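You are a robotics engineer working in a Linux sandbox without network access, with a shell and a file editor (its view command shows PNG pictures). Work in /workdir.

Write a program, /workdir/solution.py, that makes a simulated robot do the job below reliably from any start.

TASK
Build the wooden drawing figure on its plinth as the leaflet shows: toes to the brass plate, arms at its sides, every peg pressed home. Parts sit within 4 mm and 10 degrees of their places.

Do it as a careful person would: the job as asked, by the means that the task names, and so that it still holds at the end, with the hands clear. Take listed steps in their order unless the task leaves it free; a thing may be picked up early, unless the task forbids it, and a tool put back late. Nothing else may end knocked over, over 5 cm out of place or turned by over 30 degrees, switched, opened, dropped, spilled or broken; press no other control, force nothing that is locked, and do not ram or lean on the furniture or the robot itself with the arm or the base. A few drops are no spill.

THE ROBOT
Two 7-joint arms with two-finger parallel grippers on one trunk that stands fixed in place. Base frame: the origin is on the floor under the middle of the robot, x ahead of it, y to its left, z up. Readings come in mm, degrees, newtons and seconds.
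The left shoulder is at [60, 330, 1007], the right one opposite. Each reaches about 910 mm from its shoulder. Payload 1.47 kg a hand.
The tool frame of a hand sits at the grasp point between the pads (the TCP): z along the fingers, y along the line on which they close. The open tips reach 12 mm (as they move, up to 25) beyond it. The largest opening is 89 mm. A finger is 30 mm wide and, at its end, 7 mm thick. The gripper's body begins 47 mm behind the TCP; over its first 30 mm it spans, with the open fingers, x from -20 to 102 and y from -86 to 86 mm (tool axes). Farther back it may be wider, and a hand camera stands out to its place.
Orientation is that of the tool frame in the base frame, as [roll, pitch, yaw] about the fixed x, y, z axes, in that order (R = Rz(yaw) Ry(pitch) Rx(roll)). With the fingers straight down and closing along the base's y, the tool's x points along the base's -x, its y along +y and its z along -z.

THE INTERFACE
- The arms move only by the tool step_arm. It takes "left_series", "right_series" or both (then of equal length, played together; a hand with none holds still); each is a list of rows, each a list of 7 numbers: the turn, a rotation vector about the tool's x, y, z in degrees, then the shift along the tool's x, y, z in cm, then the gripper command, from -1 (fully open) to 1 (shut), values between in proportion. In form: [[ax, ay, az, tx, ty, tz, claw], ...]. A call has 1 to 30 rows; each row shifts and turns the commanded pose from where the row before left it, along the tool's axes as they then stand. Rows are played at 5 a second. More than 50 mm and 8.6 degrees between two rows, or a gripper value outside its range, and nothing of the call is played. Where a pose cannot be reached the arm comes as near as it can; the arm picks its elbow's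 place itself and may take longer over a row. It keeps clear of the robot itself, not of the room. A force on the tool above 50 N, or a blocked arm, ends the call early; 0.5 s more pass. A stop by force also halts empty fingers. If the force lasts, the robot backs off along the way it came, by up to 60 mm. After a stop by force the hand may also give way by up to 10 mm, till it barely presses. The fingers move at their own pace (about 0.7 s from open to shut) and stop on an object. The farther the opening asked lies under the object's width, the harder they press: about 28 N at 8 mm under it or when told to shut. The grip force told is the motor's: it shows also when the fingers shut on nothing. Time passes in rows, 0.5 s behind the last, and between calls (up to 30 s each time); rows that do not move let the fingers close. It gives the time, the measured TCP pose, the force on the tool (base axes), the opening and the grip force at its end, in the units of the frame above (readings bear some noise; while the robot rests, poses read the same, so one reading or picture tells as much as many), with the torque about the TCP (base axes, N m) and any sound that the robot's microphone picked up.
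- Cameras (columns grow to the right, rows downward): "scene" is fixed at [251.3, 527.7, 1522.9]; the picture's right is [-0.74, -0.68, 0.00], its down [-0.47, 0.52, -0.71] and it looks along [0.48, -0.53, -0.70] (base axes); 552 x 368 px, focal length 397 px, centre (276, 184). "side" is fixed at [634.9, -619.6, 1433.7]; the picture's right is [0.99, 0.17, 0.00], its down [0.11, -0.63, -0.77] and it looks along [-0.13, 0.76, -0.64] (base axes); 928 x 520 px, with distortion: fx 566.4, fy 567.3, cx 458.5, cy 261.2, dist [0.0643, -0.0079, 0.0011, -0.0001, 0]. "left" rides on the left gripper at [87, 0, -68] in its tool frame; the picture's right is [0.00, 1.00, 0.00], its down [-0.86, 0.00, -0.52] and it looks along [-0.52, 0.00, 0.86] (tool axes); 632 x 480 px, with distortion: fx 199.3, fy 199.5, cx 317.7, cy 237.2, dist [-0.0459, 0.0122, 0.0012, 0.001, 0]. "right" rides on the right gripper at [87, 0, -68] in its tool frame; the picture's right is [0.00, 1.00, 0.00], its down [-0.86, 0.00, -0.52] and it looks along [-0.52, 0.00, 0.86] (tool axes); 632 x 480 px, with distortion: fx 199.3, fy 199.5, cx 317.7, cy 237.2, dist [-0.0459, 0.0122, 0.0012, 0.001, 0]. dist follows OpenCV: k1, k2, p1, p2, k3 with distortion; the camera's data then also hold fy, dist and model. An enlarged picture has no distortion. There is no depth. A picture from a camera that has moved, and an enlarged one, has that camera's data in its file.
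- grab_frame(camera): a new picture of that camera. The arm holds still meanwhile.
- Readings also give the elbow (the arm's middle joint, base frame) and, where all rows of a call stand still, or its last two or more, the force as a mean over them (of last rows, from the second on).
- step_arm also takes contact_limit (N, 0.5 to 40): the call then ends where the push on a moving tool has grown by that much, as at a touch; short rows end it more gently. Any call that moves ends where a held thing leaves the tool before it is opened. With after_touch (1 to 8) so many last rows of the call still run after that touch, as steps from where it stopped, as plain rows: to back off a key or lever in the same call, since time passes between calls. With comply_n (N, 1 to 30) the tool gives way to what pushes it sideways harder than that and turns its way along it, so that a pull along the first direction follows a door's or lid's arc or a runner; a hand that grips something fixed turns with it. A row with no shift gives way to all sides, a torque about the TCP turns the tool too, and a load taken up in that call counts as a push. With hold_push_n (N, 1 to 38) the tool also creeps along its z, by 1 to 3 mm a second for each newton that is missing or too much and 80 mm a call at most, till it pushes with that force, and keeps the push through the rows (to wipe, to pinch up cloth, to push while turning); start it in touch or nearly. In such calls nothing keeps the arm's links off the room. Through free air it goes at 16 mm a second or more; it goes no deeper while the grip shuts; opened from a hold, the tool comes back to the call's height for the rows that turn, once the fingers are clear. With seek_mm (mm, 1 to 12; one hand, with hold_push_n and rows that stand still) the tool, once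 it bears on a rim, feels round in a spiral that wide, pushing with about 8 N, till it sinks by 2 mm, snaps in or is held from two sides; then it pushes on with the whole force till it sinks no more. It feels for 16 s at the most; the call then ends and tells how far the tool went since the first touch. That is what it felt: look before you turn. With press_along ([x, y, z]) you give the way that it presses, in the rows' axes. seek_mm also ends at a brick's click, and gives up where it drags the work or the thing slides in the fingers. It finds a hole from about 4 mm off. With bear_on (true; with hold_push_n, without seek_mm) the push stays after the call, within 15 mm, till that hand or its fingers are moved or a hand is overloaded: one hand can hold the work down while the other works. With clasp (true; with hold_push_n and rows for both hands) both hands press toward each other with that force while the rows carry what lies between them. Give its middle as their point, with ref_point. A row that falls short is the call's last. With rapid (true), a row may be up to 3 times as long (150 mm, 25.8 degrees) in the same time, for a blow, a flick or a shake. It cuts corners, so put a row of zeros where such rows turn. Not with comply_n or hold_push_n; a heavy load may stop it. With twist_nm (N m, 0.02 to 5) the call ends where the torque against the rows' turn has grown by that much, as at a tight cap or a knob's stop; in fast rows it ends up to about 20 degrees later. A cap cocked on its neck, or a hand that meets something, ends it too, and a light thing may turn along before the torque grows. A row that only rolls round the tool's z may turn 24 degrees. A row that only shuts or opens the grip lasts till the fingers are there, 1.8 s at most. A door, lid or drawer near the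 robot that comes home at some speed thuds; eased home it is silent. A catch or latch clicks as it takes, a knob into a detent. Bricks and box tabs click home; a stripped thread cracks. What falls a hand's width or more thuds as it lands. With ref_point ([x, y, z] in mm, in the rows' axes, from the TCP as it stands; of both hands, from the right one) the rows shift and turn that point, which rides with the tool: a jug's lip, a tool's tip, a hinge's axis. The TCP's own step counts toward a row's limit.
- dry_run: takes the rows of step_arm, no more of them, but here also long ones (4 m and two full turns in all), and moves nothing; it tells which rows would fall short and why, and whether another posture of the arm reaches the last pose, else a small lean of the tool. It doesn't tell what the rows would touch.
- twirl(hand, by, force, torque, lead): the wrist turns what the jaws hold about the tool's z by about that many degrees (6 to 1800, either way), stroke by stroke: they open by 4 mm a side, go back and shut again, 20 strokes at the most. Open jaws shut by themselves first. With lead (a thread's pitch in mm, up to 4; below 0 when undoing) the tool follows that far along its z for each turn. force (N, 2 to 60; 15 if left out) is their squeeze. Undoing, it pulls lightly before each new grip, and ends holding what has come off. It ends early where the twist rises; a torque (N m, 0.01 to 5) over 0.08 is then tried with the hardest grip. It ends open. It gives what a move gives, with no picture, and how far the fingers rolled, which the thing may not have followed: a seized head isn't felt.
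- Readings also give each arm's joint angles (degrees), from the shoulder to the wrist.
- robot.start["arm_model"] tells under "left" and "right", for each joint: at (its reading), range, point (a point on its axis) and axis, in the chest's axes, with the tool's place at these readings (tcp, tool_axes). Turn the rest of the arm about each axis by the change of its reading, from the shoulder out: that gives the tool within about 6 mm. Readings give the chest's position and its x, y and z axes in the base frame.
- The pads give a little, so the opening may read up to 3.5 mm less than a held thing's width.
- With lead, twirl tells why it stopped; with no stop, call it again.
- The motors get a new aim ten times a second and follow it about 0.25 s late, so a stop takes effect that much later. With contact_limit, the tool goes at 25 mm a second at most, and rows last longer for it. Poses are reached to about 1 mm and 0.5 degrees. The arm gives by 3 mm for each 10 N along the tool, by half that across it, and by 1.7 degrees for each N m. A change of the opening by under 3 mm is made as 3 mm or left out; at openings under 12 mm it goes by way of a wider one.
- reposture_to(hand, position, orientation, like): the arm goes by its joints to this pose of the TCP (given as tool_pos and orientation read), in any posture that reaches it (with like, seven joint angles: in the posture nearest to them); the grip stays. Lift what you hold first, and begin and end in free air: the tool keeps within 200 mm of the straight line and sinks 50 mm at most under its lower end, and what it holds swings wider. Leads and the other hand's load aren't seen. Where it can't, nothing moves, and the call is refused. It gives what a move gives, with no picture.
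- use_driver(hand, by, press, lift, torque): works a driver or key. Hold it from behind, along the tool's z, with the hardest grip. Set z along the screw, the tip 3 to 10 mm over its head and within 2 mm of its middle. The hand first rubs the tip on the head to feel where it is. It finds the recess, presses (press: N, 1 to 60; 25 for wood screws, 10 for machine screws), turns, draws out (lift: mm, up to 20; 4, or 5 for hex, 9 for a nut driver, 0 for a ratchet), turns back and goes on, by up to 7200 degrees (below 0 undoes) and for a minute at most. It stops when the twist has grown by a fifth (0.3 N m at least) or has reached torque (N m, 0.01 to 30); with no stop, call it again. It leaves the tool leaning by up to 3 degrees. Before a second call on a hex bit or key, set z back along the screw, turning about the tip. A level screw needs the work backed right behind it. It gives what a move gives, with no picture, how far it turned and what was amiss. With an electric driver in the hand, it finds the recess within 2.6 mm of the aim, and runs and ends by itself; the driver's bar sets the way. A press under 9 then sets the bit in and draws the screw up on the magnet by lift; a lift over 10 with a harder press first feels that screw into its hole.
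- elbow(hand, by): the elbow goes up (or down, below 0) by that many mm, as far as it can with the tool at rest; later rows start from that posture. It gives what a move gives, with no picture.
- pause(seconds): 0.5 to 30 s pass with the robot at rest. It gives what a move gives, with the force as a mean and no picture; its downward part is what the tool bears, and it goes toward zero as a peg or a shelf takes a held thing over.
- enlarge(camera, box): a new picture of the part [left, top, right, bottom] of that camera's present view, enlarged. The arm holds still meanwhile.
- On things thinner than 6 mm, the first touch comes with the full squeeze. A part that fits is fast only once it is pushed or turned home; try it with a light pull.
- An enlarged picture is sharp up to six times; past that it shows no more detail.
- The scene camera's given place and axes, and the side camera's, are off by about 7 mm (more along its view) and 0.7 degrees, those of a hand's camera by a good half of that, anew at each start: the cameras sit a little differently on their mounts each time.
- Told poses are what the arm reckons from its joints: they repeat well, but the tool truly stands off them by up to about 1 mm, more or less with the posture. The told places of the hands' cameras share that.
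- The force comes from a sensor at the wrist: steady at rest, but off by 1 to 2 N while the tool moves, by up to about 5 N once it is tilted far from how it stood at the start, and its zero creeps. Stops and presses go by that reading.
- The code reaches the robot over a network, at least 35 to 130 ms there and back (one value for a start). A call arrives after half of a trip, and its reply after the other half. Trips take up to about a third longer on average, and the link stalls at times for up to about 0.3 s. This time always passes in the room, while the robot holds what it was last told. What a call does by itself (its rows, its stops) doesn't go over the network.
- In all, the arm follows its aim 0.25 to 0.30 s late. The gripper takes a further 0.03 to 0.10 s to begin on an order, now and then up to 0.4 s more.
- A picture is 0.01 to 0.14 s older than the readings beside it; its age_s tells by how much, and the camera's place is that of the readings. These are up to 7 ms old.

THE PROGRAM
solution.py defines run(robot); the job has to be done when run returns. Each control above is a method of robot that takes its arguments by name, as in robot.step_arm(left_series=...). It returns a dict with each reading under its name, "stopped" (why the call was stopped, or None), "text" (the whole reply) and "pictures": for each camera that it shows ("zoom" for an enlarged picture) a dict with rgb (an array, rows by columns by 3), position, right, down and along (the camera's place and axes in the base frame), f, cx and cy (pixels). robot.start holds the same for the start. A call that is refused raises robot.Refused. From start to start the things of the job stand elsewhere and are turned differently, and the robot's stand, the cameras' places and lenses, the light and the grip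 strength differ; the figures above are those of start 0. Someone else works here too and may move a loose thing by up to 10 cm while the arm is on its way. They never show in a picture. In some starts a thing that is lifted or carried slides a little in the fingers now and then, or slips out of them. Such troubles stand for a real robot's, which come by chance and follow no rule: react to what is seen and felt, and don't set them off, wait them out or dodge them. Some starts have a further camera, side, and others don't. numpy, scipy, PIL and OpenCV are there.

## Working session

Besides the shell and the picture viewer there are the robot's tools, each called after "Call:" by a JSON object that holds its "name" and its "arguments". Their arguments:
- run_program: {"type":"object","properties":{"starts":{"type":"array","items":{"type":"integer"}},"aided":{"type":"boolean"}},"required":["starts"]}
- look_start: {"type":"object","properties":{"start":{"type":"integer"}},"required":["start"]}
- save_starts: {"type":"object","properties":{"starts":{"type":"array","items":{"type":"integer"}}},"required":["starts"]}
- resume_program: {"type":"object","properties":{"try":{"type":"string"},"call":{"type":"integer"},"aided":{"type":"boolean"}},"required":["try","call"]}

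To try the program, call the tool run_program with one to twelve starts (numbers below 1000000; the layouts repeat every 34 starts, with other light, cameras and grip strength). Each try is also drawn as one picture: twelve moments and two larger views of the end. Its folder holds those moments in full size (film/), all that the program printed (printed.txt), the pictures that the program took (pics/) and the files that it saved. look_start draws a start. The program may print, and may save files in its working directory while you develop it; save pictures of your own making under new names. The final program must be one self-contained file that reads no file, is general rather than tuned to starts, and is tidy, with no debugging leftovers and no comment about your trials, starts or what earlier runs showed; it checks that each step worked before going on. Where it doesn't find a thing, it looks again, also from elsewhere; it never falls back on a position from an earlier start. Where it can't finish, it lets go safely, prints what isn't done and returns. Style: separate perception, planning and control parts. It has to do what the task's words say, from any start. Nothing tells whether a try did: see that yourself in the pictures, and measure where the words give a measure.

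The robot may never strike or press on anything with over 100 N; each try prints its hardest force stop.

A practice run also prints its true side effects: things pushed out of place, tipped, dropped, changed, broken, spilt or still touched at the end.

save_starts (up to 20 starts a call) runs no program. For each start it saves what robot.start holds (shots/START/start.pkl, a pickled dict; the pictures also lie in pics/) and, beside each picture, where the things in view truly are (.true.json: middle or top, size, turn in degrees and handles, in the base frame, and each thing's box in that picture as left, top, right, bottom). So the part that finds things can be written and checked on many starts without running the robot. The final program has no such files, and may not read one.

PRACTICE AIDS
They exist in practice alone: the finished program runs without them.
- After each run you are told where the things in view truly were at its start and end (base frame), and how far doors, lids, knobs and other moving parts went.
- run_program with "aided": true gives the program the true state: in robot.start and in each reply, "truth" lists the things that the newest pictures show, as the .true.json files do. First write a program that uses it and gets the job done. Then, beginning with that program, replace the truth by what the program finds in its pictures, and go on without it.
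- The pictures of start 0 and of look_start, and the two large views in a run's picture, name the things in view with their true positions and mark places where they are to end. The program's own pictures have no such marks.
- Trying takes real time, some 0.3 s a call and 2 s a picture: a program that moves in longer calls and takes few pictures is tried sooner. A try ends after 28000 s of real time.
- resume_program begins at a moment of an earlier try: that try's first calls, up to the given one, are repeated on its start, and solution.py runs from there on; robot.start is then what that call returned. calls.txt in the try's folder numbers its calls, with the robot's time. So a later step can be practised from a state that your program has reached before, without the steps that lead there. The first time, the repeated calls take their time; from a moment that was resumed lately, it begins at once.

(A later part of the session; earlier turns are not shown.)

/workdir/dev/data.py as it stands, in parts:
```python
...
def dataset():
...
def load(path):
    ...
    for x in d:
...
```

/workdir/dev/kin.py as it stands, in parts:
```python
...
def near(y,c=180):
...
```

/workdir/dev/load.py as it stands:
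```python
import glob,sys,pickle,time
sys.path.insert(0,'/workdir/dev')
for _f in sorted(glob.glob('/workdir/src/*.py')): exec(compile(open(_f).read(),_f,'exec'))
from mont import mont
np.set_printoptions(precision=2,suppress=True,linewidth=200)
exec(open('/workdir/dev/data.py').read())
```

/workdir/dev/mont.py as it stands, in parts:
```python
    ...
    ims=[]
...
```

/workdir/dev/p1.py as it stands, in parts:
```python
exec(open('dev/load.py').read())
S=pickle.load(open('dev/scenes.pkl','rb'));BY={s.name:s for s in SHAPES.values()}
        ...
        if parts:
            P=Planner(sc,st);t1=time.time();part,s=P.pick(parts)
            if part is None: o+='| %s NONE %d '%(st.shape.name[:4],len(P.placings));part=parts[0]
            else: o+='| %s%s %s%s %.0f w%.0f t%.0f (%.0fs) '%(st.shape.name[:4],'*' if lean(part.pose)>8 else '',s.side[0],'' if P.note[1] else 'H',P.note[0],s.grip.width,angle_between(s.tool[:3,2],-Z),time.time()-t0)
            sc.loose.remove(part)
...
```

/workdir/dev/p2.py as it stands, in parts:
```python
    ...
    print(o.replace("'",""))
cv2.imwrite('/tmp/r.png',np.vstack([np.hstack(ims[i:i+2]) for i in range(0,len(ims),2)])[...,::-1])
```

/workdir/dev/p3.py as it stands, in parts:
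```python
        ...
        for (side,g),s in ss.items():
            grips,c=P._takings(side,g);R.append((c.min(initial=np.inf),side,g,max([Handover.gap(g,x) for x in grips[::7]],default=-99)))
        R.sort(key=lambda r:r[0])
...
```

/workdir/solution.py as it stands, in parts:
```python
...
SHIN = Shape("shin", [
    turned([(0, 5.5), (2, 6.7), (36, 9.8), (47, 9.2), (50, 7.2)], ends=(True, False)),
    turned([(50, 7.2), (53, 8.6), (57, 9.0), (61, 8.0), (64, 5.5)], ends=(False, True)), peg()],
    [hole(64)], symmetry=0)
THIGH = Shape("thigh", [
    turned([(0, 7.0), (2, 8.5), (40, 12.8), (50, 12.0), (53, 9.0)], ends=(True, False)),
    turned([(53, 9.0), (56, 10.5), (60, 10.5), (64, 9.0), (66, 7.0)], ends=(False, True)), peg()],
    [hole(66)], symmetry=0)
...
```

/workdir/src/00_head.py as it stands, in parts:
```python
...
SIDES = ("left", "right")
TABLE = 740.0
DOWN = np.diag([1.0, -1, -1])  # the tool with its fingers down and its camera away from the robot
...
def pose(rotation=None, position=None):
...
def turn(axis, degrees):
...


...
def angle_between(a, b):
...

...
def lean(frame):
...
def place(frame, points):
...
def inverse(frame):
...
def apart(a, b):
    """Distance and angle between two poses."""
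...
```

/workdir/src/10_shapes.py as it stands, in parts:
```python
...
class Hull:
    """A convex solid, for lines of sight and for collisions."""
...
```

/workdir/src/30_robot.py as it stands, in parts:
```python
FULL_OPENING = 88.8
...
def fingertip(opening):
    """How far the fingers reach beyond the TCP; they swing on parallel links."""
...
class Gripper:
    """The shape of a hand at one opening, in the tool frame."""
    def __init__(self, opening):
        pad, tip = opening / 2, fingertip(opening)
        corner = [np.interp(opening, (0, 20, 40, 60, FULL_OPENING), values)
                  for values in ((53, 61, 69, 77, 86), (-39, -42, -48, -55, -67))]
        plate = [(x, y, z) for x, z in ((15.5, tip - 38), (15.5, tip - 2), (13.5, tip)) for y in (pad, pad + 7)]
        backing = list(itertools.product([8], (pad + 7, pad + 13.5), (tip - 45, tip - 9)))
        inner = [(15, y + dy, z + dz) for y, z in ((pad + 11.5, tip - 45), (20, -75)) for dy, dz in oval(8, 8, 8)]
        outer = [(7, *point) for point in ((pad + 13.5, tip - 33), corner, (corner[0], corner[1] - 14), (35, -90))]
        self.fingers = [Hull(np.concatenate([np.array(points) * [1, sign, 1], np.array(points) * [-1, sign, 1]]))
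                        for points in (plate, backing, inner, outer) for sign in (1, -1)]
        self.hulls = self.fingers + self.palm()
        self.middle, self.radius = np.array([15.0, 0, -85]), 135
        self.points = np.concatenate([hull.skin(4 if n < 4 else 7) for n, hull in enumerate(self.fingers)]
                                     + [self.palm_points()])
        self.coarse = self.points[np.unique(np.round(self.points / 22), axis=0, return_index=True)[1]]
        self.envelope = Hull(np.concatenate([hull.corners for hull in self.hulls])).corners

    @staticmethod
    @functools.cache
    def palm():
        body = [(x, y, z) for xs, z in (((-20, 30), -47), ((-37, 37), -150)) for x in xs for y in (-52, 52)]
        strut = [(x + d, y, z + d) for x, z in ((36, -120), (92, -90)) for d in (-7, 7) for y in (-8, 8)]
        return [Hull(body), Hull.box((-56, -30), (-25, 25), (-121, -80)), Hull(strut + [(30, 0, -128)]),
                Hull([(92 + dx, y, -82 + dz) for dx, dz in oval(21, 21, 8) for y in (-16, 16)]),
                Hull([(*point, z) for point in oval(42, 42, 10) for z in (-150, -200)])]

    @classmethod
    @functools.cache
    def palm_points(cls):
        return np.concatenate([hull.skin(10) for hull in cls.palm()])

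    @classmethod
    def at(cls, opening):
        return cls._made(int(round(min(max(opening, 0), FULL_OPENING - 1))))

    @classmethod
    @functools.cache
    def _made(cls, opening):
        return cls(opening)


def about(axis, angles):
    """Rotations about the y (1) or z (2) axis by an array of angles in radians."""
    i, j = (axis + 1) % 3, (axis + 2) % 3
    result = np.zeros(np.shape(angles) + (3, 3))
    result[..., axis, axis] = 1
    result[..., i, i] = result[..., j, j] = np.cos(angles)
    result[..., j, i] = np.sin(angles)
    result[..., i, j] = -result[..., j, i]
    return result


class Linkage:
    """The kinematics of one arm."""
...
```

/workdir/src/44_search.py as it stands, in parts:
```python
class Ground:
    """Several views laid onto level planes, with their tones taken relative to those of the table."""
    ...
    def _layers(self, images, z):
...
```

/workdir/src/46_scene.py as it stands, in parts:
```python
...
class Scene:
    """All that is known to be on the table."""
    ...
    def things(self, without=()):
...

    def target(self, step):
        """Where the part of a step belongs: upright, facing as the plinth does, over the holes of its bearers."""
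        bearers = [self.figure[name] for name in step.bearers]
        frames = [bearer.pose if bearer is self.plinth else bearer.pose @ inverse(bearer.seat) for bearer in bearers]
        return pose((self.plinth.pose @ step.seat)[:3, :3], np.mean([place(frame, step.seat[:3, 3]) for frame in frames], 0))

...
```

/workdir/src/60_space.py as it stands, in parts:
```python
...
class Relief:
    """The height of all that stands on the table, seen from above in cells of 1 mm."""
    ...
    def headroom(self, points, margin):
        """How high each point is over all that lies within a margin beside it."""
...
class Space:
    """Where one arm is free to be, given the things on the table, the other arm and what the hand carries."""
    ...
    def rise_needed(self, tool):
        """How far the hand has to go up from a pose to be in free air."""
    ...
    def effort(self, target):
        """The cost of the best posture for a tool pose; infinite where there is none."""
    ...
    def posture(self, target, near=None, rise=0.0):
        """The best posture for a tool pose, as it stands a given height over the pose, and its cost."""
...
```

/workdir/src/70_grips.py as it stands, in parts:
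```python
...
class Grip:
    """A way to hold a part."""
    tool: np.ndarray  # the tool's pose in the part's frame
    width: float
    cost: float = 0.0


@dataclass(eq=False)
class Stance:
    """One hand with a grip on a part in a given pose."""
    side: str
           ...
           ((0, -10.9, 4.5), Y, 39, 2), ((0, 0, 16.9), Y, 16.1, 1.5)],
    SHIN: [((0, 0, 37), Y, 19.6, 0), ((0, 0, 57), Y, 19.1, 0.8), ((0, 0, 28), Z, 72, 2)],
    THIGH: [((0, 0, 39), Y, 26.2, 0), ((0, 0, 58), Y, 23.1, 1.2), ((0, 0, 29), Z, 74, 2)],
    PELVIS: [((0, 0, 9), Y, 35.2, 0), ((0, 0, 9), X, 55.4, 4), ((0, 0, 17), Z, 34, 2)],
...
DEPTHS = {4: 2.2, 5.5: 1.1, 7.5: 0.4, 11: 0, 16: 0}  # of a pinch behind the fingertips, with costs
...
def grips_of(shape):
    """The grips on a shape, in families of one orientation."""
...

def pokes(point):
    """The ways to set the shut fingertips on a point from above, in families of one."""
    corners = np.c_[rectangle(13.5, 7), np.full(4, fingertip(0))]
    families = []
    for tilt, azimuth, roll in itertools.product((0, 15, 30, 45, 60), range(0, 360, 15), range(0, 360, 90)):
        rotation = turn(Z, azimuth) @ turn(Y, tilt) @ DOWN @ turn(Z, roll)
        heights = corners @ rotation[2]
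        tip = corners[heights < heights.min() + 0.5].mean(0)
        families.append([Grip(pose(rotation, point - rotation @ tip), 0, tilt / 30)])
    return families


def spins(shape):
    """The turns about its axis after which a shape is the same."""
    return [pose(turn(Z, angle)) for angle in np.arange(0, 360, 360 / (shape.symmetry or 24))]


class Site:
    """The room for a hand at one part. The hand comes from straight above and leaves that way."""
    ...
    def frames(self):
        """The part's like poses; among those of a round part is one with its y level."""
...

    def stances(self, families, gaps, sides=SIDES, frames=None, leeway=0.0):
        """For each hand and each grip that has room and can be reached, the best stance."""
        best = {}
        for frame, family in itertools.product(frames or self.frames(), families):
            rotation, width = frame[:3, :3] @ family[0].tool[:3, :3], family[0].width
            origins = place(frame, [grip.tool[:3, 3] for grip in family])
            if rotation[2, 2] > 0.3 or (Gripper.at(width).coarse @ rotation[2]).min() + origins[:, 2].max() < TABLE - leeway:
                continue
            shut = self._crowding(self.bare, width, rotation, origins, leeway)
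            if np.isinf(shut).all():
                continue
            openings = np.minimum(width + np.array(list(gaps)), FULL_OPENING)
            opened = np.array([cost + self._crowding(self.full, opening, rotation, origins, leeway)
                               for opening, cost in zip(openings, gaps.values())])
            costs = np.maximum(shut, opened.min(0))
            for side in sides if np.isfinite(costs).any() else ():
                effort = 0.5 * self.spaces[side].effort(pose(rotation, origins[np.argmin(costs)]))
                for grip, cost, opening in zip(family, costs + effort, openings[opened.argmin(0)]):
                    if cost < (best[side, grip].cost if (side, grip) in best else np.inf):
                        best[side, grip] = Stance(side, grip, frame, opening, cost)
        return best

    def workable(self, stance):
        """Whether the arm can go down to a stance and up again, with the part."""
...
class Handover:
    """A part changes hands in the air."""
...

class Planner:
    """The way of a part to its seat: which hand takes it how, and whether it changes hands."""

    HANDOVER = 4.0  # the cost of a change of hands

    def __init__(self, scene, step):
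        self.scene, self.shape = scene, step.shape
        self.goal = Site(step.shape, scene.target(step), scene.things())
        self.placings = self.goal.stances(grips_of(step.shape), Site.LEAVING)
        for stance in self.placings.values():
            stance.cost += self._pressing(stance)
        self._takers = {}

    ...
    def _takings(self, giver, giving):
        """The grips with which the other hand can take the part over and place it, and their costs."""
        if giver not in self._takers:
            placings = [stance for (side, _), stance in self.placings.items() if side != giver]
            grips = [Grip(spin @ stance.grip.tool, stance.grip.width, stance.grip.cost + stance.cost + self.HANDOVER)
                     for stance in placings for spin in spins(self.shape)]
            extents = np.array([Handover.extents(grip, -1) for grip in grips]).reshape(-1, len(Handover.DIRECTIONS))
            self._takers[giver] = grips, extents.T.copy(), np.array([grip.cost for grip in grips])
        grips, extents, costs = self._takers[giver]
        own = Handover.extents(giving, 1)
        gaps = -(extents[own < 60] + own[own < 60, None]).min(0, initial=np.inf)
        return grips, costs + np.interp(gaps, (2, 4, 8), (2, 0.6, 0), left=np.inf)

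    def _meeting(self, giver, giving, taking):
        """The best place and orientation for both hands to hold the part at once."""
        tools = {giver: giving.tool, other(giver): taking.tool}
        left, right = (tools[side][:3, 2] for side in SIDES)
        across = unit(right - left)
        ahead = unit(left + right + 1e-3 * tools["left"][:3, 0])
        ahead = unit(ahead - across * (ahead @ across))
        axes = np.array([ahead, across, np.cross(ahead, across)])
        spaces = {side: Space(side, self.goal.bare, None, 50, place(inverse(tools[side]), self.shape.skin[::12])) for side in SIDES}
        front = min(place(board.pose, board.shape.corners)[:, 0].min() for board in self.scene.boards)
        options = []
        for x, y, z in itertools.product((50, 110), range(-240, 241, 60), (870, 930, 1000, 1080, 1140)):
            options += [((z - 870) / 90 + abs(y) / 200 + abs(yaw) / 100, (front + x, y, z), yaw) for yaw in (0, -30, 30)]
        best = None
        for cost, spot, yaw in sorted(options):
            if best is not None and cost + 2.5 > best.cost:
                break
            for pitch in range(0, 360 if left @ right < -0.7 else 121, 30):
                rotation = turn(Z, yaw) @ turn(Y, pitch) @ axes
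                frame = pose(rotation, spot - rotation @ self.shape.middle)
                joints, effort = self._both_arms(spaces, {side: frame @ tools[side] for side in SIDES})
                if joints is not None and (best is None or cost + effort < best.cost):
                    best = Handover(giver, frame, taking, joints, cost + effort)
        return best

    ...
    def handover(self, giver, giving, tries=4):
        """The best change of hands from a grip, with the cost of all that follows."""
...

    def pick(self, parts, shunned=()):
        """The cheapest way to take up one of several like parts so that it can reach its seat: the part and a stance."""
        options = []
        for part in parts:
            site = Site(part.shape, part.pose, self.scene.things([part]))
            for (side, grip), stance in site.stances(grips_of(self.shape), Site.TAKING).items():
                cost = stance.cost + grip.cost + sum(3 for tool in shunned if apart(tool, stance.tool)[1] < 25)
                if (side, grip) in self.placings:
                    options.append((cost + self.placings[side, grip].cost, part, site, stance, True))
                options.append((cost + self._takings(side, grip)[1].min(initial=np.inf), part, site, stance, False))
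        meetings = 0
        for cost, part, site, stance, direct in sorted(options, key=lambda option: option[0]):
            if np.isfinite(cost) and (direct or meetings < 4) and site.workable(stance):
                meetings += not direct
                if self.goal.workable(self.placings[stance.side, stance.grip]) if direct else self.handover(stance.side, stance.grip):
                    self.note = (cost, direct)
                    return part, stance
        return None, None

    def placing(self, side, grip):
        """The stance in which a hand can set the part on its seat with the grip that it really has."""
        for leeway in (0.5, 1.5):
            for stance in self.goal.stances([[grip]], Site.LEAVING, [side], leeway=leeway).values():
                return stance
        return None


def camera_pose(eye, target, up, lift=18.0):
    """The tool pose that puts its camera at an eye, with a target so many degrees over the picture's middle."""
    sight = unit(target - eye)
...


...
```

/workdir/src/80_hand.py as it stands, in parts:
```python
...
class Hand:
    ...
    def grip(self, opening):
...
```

```bash
cd /workdir; python3 - <<'E'
p='/workdir/src/30_robot.py';s=open(p).read()
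s=s.replace("        self.envelope = Hull(np.concatenate([hull.corners for hull in self.hulls])).corners\n","")
open(p,'w').write(s)
p='/workdir/src/70_grips.py';s=open(p).read()
i=s.index("    @classmethod\n    def extents");j=s.index("class Planner:")
s=s[:i]+'''    @classmethod
    @functools.cache
    def _sweeps(cls, width):
        """The corners of the room that each finger and the rest of a hand take as they open and draw back."""
        grippers, sweeps = [Gripper.at(width), Gripper.at(width + cls.GAP)], []
        for numbers in ((0, 2), (1, 3), range(4, len(grippers[0].hulls))):
            corners = np.concatenate([gripper.hulls[n].corners for gripper in grippers for n in numbers])
            sweeps.append(Hull(np.concatenate([corners, corners - cls.RUN_UP * Z])).corners)
        return sweeps

    @classmethod
    def extents(cls, grip, sign):
        """How far those three reach out in each of the directions, or against them."""
        return np.array([(np.float32(sign * place(grip.tool, corners)) @ cls.DIRECTIONS.T).max(0)
                         for corners in cls._sweeps(grip.width)])

    @classmethod
    def gaps(cls, giving, takers):
        """For the extents of several takers, how thick a slab fits between each and the giver."""
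        gaps, left = np.full(len(takers), np.inf), np.arange(len(takers))
        for own, piece in itertools.product(cls.extents(giving, 1), range(3)):
            gaps[left] = np.minimum(gaps[left], -(takers[left, piece] + own).min(1))
            left = left[gaps[left] > 0]
        return gaps


'''+s[j:]
s=s.replace('''                     for stance in placings for spin in spins(self.shape)]
            extents = np.array([Handover.extents(grip, -1) for grip in grips]).reshape(-1, len(Handover.DIRECTIONS))
            self._takers[giver] = grips, extents.T.copy(), np.array([grip.cost for grip in grips])
        grips, extents, costs = self._takers[giver]
        own = Handover.extents(giving, 1)
        gaps = -(extents[own < 60] + own[own < 60, None]).min(0, initial=np.inf)
        return grips, costs + np.interp(gaps, (2, 4, 8), (2, 0.6, 0), left=np.inf)
''','''                     for stance in placings for spin in spins(self.shape, 12)]
            extents = np.array([Handover.extents(grip, -1) for grip in grips]).reshape(-1, 3, len(Handover.DIRECTIONS))
            self._takers[giver] = grips, extents, np.array([grip.cost for grip in grips])
        grips, extents, costs = self._takers[giver]
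        return grips, costs + np.interp(Handover.gaps(giving, extents), (2, 4, 8), (2, 0.6, 0), left=np.inf)
''')
s=s.replace('''def spins(shape):
    """The turns about its axis after which a shape is the same."""
    return [pose(turn(Z, angle)) for angle in np.arange(0, 360, 360 / (shape.symmetry or 24))]''','''def spins(shape, count=24):
    """The turns about its axis after which a shape is the same; so many of them for a round one."""
    return [pose(turn(Z, angle)) for angle in np.arange(0, 360, 360 / (shape.symmetry or count))]''')
s=s.replace('''    SHIN: [((0, 0, 37), Y, 19.6, 0), ((0, 0, 57), Y, 19.1, 0.8), ((0, 0, 28), Z, 72, 2)],
    THIGH: [((0, 0, 39), Y, 26.2, 0), ((0, 0, 58), Y, 23.1, 1.2), ((0, 0, 29), Z, 74, 2)],''','''    SHIN: [((0, 0, 37), Y, 19.6, 0), ((0, 0, 57), Y, 19.1, 0.8), ((0, 0, 28), Z, 72, 2)],
    THIGH: [((0, 0, 39), Y, 26.2, 0), ((0, 0, 58), Y, 23.1, 1.2), ((0, 0, 29), Z, 74, 2)],''')
open(p,'w').write(s)
E
sed -i 's/max(\[Handover.gap(g,x) for x in grips\[::7\]\],default=-99)/Handover.gaps(g,P._takers[side][1]).max(initial=-99)/' dev/p3.py; time python3 dev/p3.py
```

```text
right shin placings [549, 470] picks 8
  finite 8 best gap 19.544719696044922
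   7.004982528693978 left (np.float64(2.1604976212433464), array([600.49,   7.48, 888.31])) 0.0973348617553711
   7.004982528693978 left (np.float64(1.5812886861261546), array([600.31,  -2.69, 850.22])) 0.05023932456970215
chest placings [750, 750] picks 110
  finite 110 best gap 12.855002403259277
   8.285207110566862 right (np.float64(1.132704988151597), array([511.16,  -0.  , 846.64])) 0.0474545955657959
   8.285207110566862 right (np.float64(1.1223014816644286), array([511.16,  -0.  , 846.64])) 0.03288578987121582
right foot placings [79, 82] picks 48
  finite 26 best gap 3.1000003814697266
   10.814292766694763 left (np.float64(0.4479286168431026), array([513.8 ,   4.95, 865.05])) 0.08456540107727051
   10.814292766694763 left (np.float64(0.5216021498223979), array([513.8 ,   5.55, 865.74])) 0.06201767921447754
right foot placings [63, 46] picks 10
  finite 8 best gap 3.1000003814697266
   11.8245324875179 left (np.float64(0.9008803584630546), array([540.1 ,   5.55, 860.86])) 0.05973219871520996
   11.8245324875179 left (np.float64(0.8918481051078506), array([540.1 ,   5.55, 860.86])) 0.04525303840637207
left foot placings [225, 171] picks 0
  finite 0 best gap 0
left foot placings [225, 171] picks 8
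  finite 4 best gap 2.1047964096069336
   9.44192997973292 right (np.float64(0.9609862528150162), array([589.83,  -6.94, 872.7 ])) 0.12462258338928223
   9.44192997973292 right (np.float64(0.8221039422360634), array([587.07,  -6.94, 877.64])) 0.10206103324890137
real	0m12.213s
user	0m10.446s
sys	0m0.213s
```

```bash
cd /workdir; cat > dev/g1.py <<'E'
exec(open('dev/load.py').read())
ims=[]
for p in dataset():
    views,mounts,truth=load(p);sv=[v for v in views if v.tag=='survey'];G=Ground(sv)
    L=G._layers([v.rgb.astype(np.float32) for v in sv],TABLE);im=np.nan_to_num(np.nanmedian(L,0)).astype(np.uint8)[::-1,::-1].copy()
    for y in range(-600,601,200): cv2.line(im,(679-(y+680)//2,310),(679-(y+680)//2,320),(255,0,0))
    cv2.putText(im,p[-13:-11],(5,20),0,.7,(255,255,255),2);ims.append(im)
cv2.imwrite('/tmp/r.png',np.vstack([np.hstack(ims[i:i+2]) for i in range(0,len(ims),2)])[...,::-1])
E
python3 dev/g1.py 2>/dev/null
```

```text
(no output)
```

View /tmp/r.png

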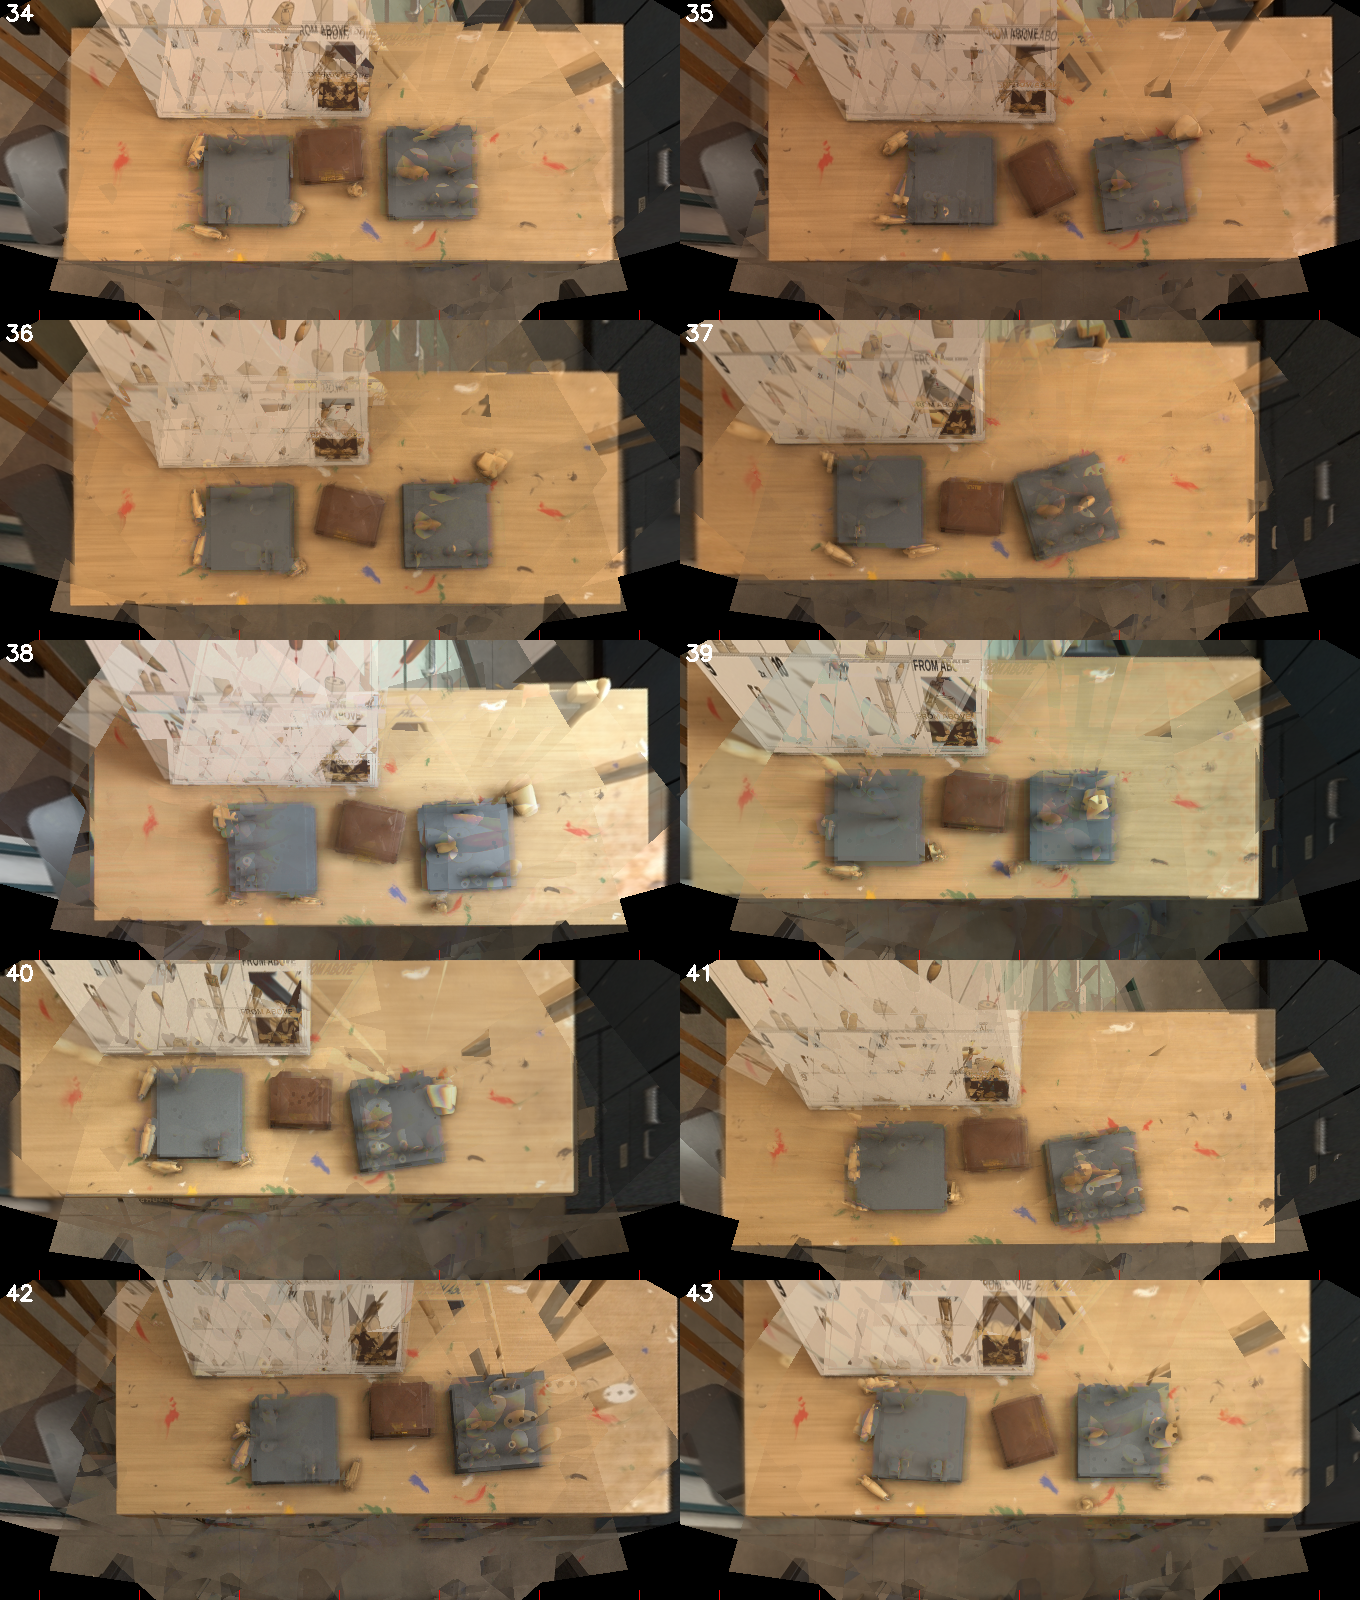

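```bash
cd /workdir; python3 - <<'E'
p='/workdir/src/70_grips.py';s=open(p).read()
s=s.replace('''def pokes(point):''','''def rough_grips(part):
    """Grips from above across the whole of a lying part, in any direction. They serve to move it into the open."""
    families = []
    for azimuth, tilt in itertools.product(range(0, 360, 6), (0, 20, -20)):
        rotation = part.pose[:3, :3].T @ turn(Z, azimuth) @ turn(Y, tilt) @ DOWN
        points = part.shape.skin @ rotation
        low, high = (points[sign * points[:, 1] > (sign * points[:, 1]).max() - 0.4].mean(0) for sign in (-1, 1))
        middle, width, skew = (low + high) / 2, np.ptp(points[:, 1]), angle_between(high - low, Y)
        if width < FULL_OPENING - 8 and skew < 35:
            families.append([Grip(pose(rotation, rotation @ (middle + (offset, 0, depth - fingertip(width)))), width,
                                  skew / 12 + (offset / 11) ** 2 + DEPTHS.get(depth, 3.5))
                             for offset, depth in itertools.product(range(-14, 15, 2), (2.5, 4, 5.5, 7.5))
                             if abs(offset) + abs(high[0] - low[0]) / 2 < 15.5])
    return [family for family in families if family]


def pokes(point):''')
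i=s.index("    def pick(self, parts");j=s.index("    def placing(self")
s=s[:i]+'''    def pick(self, parts, failures):
        """The cheapest way to take up one of several like parts: the part, a stance, and whether it is only to be moved.

        Grips that resemble those that have failed cost more."""
        sites = {part: Site(part.shape, part.pose, self.scene.things([part])) for part in parts}

        def options(families_of, **more):
            found = [(stance.cost + stance.grip.cost + 2.5 * sum(stance.grip.resembles(grip) for grip in failures), part, stance)
                     for part, site in sites.items() for stance in site.stances(families_of(part), Site.TAKING, **more).values()]
            return sorted(found, key=lambda option: option[0])

        best, lowest = (None, None, False), self.CLEARING + 12
        proper = options(lambda part: grips_of(part.shape))
        direct = [(cost + self.placings[stance.side, stance.grip].cost, part, stance) for cost, part, stance in proper
                  if (stance.side, stance.grip) in self.placings]
        for cost, part, stance in sorted(direct, key=lambda option: option[0]):
            if cost < lowest and sites[part].workable(stance) and self.goal.workable(self.placings[stance.side, stance.grip]):
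                best, lowest = (part, stance, False), cost
        indirect = [(cost + self._takings(stance.side, stance.grip)[1].min(initial=np.inf), part, stance)
                    for cost, part, stance in proper[:150] if cost + self.HANDOVER + 1 < lowest]
        for cost, part, stance in sorted(indirect, key=lambda option: option[0])[:6]:
            if cost < lowest and sites[part].workable(stance) and self.handover(stance.side, stance.grip):
                best, lowest = (part, stance, False), cost
        hemmed = [part for part in parts if part.base is None and not in_the_open(sites[part].bare, part.middle)]
        if lowest > self.CLEARING and (hemmed or best[0] is None):
            sites = {part: sites[part] for part in hemmed or parts}
            for cost, part, stance in options(rough_grips, exact=True):
                if cost + self.CLEARING < lowest and sites[part].workable(stance):
                    best, lowest = (part, stance, True), cost + self.CLEARING
        self.note = lowest, bool(direct) and best[1] is not None and (best[1].side, best[1].grip) in self.placings
        return best

'''+s[j:]
s=s.replace('''    HANDOVER = 4.0  # the cost of a change of hands
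''','''    HANDOVER, CLEARING = 4.0, 11.0  # the costs of a change of hands, and of laying a part elsewhere first
''')
s=s.replace('''    def stances(self, families, gaps, sides=SIDES, frames=None, leeway=0.0):
        """For each hand and each grip that has room and can be reached, the best stance."""
        best = {}
        for frame, family in itertools.product(frames or self.frames(), families):''','''    def stances(self, families, gaps, sides=SIDES, exact=False, leeway=0.0):
        """For each hand and each grip that has room and can be reached, the best stance; if exact, at no like pose."""
        best = {}
        for frame, family in itertools.product([self.frame] if exact else self.frames(), families):''')
s=s.replace('''    cost: float = 0.0

''','''    cost: float = 0.0

    def resembles(self, grip):
        return abs(self.width - grip.width) < 1 and apart(self.tool, grip.tool)[1] < 25

''',1)
s=s.replace('''def camera_pose(''','''def in_the_open(relief, point, margin=55):
    return relief.headroom(np.r_[point[:2], TABLE + 1], margin) > 0


def laying(scene, side, grip, shape, near):
    """A tool pose that lays a held part on a free spot, as flat as may be and with its top toward the robot."""
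    relief, hold = Relief(scene.things()), inverse(grip.tool)
    part, hand = place(hold, shape.skin), Gripper.at(grip.width).points

    def lowest(rotation):
        return min((part @ rotation[2]).min(), (hand @ rotation[2]).min() - 1.5)

    tilt = min(range(-45, 46, 5), key=lambda t: (place(hold, shape.middle) @ (turn(Y, t) @ DOWN)[2]
                                                - lowest(turn(Y, t) @ DOWN) + abs(t) / 40))
    space, middles = Space(side, relief, None, grip.width + 10, part[::12]), [board.middle for board in scene.boards]
    xs = scene.front() + np.arange(30, 121, 30)
    ys = np.arange(min(middle[1] for middle in middles) - 240, max(middle[1] for middle in middles) + 241, 20)
    spots = sorted((np.array([x, y, 0]) for x in xs for y in ys if in_the_open(relief, np.array([x, y]), 70)),
                   key=lambda spot: np.linalg.norm(spot[:2] - near[:2]) + 0.5 * abs(spot[0] - xs[1]) + 0.5 * abs(spot[1]))
    best, least = None, np.inf
    for (rank, spot), yaw in itertools.product(enumerate(spots[:12]), range(0, 360, 20)):
        rotation = turn(Z, yaw) @ turn(Y, tilt) @ DOWN
        middle = rotation @ place(hold, shape.middle)
        tool = pose(rotation, spot - middle * [1, 1, 0] + (TABLE - lowest(rotation)) * Z)
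        cost = 0.1 * rank + 1.5 * (1 + (rotation @ hold[:3, 2])[0]) + 0.5 * space.effort(tool)
        if (cost < least and relief.headroom(place(tool, Gripper.at(grip.width + 10).points), 8).min() > 0
                and space.posture(tool, None, space.rise_needed(tool))[0] is not None):
            best, least = tool, cost
    return best


def camera_pose(''')
s=s.replace('''        front = min(place(board.pose, board.shape.corners)[:, 0].min() for board in self.scene.boards)
''','''        front = self.scene.front()
''')
open(p,'w').write(s)
p='/workdir/src/46_scene.py';s=open(p).read()
s=s.replace('''    def target(self, step):''','''    def front(self):
        """The x from which on there is surely table: where the boards begin."""
        return float(np.mean([board.middle[0] for board in self.boards])) - 85

    def target(self, step):''')
open(p,'w').write(s)
p='/workdir/dev/p1.py';s=open(p).read()
s=s.replace("part,s=P.pick(parts)","part,s,mv=P.pick(parts,[])\n            if mv:\n                T=laying(Scene.__new__(Scene) if 0 else sc,s.side,s.grip,part.shape,part.middle);o+='| MOVE %.0f w%.0f '%(P.note[0],s.grip.width)\n                if T is None: o+='nowhere '\n                else: part.pose=T@inverse(s.grip.tool);P=Planner(sc,st);part,s,mv=P.pick([part],[]);o+=str(T[:2,3].astype(int))+'again'*mv")
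s=s.replace("else: o+='| %s%s","elif lean(part.pose)>8 or P.note[0]>6: o+='| %s%s")
open(p,'w').write(s)
E
(timeout 570 python3 dev/p1.py 0 5 > /tmp/a.txt 2>&1 &  timeout 570 python3 dev/p1.py 5 10 > /tmp/b.txt 2>&1; wait); cat /tmp/a.txt /tmp/b.txt
```

```text
34 | MOVE 13 w42 [603 364]| foot* lH 14 w8 t4 (4s) | shin* lH 12 w72 t6 (5s) | thig* l 7 w23 t29 (2s) | wais* r 3 w28 t8 (3s) 
35 | shin* l 4 w19 t10 (4s) | shin* l 9 w19 t28 (3s) | thig* l 4 w26 t55 (3s) | wais* r 3 w28 t6 (2s) | ches* r 10 w55 t11 (1s) 
36 | MOVE 14 w42 [540 369]| foot* lH 13 w8 t3 (3s) | MOVE 14 w72 [571 370]| shin* l 4 w19 t25 (7s) | MOVE 13 w74 [539 372]| thig* l 3 w26 t9 (7s) | ches* r 12 w55 t12 (2s) 
37 | MOVE 13 w40 [616 445]| foot* lH 13 w39 t4 (3s) | MOVE 14 w72 [583 448]| shin* l 4 w20 t55 (8s) | MOVE 14 w72 [584 442]| shin* l 4 w20 t55 (5s) 
38 | MOVE 12 w39 [513 307]| foot* lH 13 w8 t2 (2s) | shin* rH 13 w72 t5 (3s) | thig* lH 12 w74 t5 (3s) | wais* r 4 w28 t7 (3s) | ches* rH 12 w54 t51 (2s) 
39 | MOVE 14 w41 [581 455]again| foot* lH 13 w39 t0 (7s) | MOVE 15 w39 [591 439]| foot* lH 14 w8 t4 (3s) | MOVE 13 w72 [559 441]| shin* l 4 w20 t55 (7s) | wais* l 5 w28 t5 (3s) | ches* l 9 w55 t12 (1s) | MOVE 12 w24 [588 440]again| neck* lH 12 w24 t0 (8s) 
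40 | MOVE 14 w42 [657 464]| foot* lH 16 w39 t3 (3s) | shin* lH 11 w72 t3 (4s) | MOVE 14 w72 [629 492]| shin* l 4 w20 t55 (6s) | MOVE 13 w74 [660 463]| thig* l 3 w26 t10 (7s) | ches* r 12 w55 t27 (2s) | neck l 6 w15 t15 (3s) 
41 | foot NONE 393 | MOVE 14 w42 [494 403]| foot* lH 13 w8 t4 (3s) | MOVE 14 w75 [531 438]| thig* l 3 w26 t9 (5s) 
42 | MOVE 13 w42 [633 285]| foot* lH 15 w39 t4 (3s) | shin* r 7 w20 t40 (2s) | thig* l 5 w23 t55 (3s) | MOVE 13 w20 [ 591 -468]again| arm* rH 12 w20 t20 (6s) 
43 | shin* l 5 w19 t19 (4s) | shin* l 7 w19 t10 (2s) | thig* l 7 w23 t29 (2s) | wais* rH 11 w28 t45 (3s) | ches* r 8 w55 t16 (1s) | neck* l 6 w15 t18 (2s) 
```

```bash
cd /workdir; wc -l src/*.py; sed -n '/^class Planner/,/^def in_the_open/p' src/70_grips.py | head -150
```

```text
   95 src/00_head.py
  132 src/10_shapes.py
  100 src/20_kit.py
  174 src/30_robot.py
  104 src/40_view.py
  161 src/42_fit.py
  198 src/44_search.py
  153 src/46_scene.py
  141 src/60_space.py
  377 src/70_grips.py
  109 src/80_hand.py
 1744 total
class Planner:
    """The way of a part to its seat: which hand takes it how, and whether it changes hands."""

    HANDOVER, CLEARING = 4.0, 11.0  # the costs of a change of hands, and of laying a part elsewhere first

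    def __init__(self, scene, step):
        self.scene, self.shape = scene, step.shape
        self.goal = Site(step.shape, scene.target(step), scene.things())
        self.placings = self.goal.stances(grips_of(step.shape), Site.LEAVING)
        for stance in self.placings.values():
            stance.cost += self._pressing(stance)
        self._takers = {}

    @staticmethod
    def _pressing(stance):
        """Pegs are best pressed along the fingers."""
        return 0.8 * (angle_between(stance.tool[:3, 2], -Z) / 90) ** 2

    def _takings(self, giver, giving):
        """The grips with which the other hand can take the part over and place it, and their costs."""
        if giver not in self._takers:
            placings = [stance for (side, _), stance in self.placings.items() if side != giver]
            grips = [Grip(spin @ stance.grip.tool, stance.grip.width, stance.grip.cost + stance.cost + self.HANDOVER)
                     for stance in placings for spin in spins(self.shape, 12)]
            extents = np.array([Handover.extents(grip, -1) for grip in grips]).reshape(-1, 3, len(Handover.DIRECTIONS))
            self._takers[giver] = grips, extents, np.array([grip.cost for grip in grips])
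        grips, extents, costs = self._takers[giver]
        return grips, costs + np.interp(Handover.gaps(giving, extents), (2, 4, 8), (2, 0.6, 0), left=np.inf)

    def _meeting(self, giver, giving, taking):
        """The best place and orientation for both hands to hold the part at once."""
        tools = {giver: giving.tool, other(giver): taking.tool}
        left, right = (tools[side][:3, 2] for side in SIDES)
        across = unit(right - left)
        ahead = unit(left + right + 1e-3 * tools["left"][:3, 0])
        ahead = unit(ahead - across * (ahead @ across))
        axes = np.array([ahead, across, np.cross(ahead, across)])
        spaces = {side: Space(side, self.goal.bare, None, 50, place(inverse(tools[side]), self.shape.skin[::12])) for side in SIDES}
        front = self.scene.front()
        options = []
        for x, y, z in itertools.product((50, 110), range(-240, 241, 60), (870, 930, 1000, 1080, 1140)):
            options += [((z - 870) / 90 + abs(y) / 200 + abs(yaw) / 100, (front + x, y, z), yaw) for yaw in (0, -30, 30)]
        best = None
        for cost, spot, yaw in sorted(options):
            if best is not None and cost + 2.5 > best.cost:
                break
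            for pitch in range(0, 360 if left @ right < -0.7 else 121, 30):
                rotation = turn(Z, yaw) @ turn(Y, pitch) @ axes
                frame = pose(rotation, spot - rotation @ self.shape.middle)
                joints, effort = self._both_arms(spaces, {side: frame @ tools[side] for side in SIDES})
                if joints is not None and (best is None or cost + effort < best.cost):
                    best = Handover(giver, frame, taking, joints, cost + effort)
        return best

    @staticmethod
    def _both_arms(spaces, tools):
        """Postures for the two hands at one part, from which each can draw back; and their cost."""
        backs = {side: tools[side] @ pose(None, -Handover.RUN_UP * Z) for side in SIDES}
        if any(spaces[side].rise_needed(tool) for side in SIDES for tool in (tools[side], backs[side])):
            return None, np.inf
        if any(np.isinf(spaces[side].effort(tools[side])) for side in SIDES):
            return None, np.inf
        joints, efforts = zip(*(spaces[side].posture(tools[side]) for side in SIDES))
        if any(posture is None for posture in joints):
            return None, np.inf
        between = gaps(LINKAGES["left"].balls(joints[0]), Linkage.RADII, LINKAGES["right"].balls(joints[1]), Linkage.RADII)
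        between[11:, 11:] = np.inf
        drawn = (LINKAGES[side].follow(posture, backs[side]) for side, posture in zip(SIDES, joints))
        if between.min() < 15 or not all(back is not None and spaces[side].arm_clear(back) for side, back in zip(SIDES, drawn)):
            return None, np.inf
        return dict(zip(SIDES, joints)), 0.5 * sum(efforts)

    def handover(self, giver, giving, tries=4):
        """The best change of hands from a grip, with the cost of all that follows."""
        grips, costs = self._takings(giver, giving)
        tried = []
        for n in np.argsort(costs)[:np.isfinite(costs).sum()]:
            if len(tried) < tries and all(apart(grips[n].tool, tool)[1] > 25 for tool in tried):
                tried.append(grips[n].tool)
                meeting = self._meeting(giver, giving, grips[n])
                if meeting is not None:
                    return meeting
        return None

    def pick(self, parts, failures):
        """The cheapest way to take up one of several like parts: the part, a stance, and whether it is only to be moved.

        Grips that resemble those that have failed cost more."""
        sites = {part: Site(part.shape, part.pose, self.scene.things([part])) for part in parts}

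        def options(families_of, **more):
            found = [(stance.cost + stance.grip.cost + 2.5 * sum(stance.grip.resembles(grip) for grip in failures), part, stance)
                     for part, site in sites.items() for stance in site.stances(families_of(part), Site.TAKING, **more).values()]
            return sorted(found, key=lambda option: option[0])

        best, lowest = (None, None, False), self.CLEARING + 12
        proper = options(lambda part: grips_of(part.shape))
        direct = [(cost + self.placings[stance.side, stance.grip].cost, part, stance) for cost, part, stance in proper
                  if (stance.side, stance.grip) in self.placings]
        for cost, part, stance in sorted(direct, key=lambda option: option[0]):
            if cost < lowest and sites[part].workable(stance) and self.goal.workable(self.placings[stance.side, stance.grip]):
                best, lowest = (part, stance, False), cost
        indirect = [(cost + self._takings(stance.side, stance.grip)[1].min(initial=np.inf), part, stance)
                    for cost, part, stance in proper[:150] if cost + self.HANDOVER + 1 < lowest]
        for cost, part, stance in sorted(indirect, key=lambda option: option[0])[:6]:
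            if cost < lowest and sites[part].workable(stance) and self.handover(stance.side, stance.grip):
                best, lowest = (part, stance, False), cost
        hemmed = [part for part in parts if part.base is None and not in_the_open(sites[part].bare, part.middle)]
        if lowest > self.CLEARING and (hemmed or best[0] is None):
            sites = {part: sites[part] for part in hemmed or parts}
            for cost, part, stance in options(rough_grips, exact=True):
                if cost + self.CLEARING < lowest and sites[part].workable(stance):
                    best, lowest = (part, stance, True), cost + self.CLEARING
        self.note = lowest, bool(direct) and best[1] is not None and (best[1].side, best[1].grip) in self.placings
        return best

    def placing(self, side, grip):
        """The stance in which a hand can set the part on its seat with the grip that it really has."""
        for leeway in (0.5, 1.5):
            for stance in self.goal.stances([[grip]], Site.LEAVING, [side], leeway=leeway).values():
                return stance
        return None


def in_the_open(relief, point, margin=55):
```

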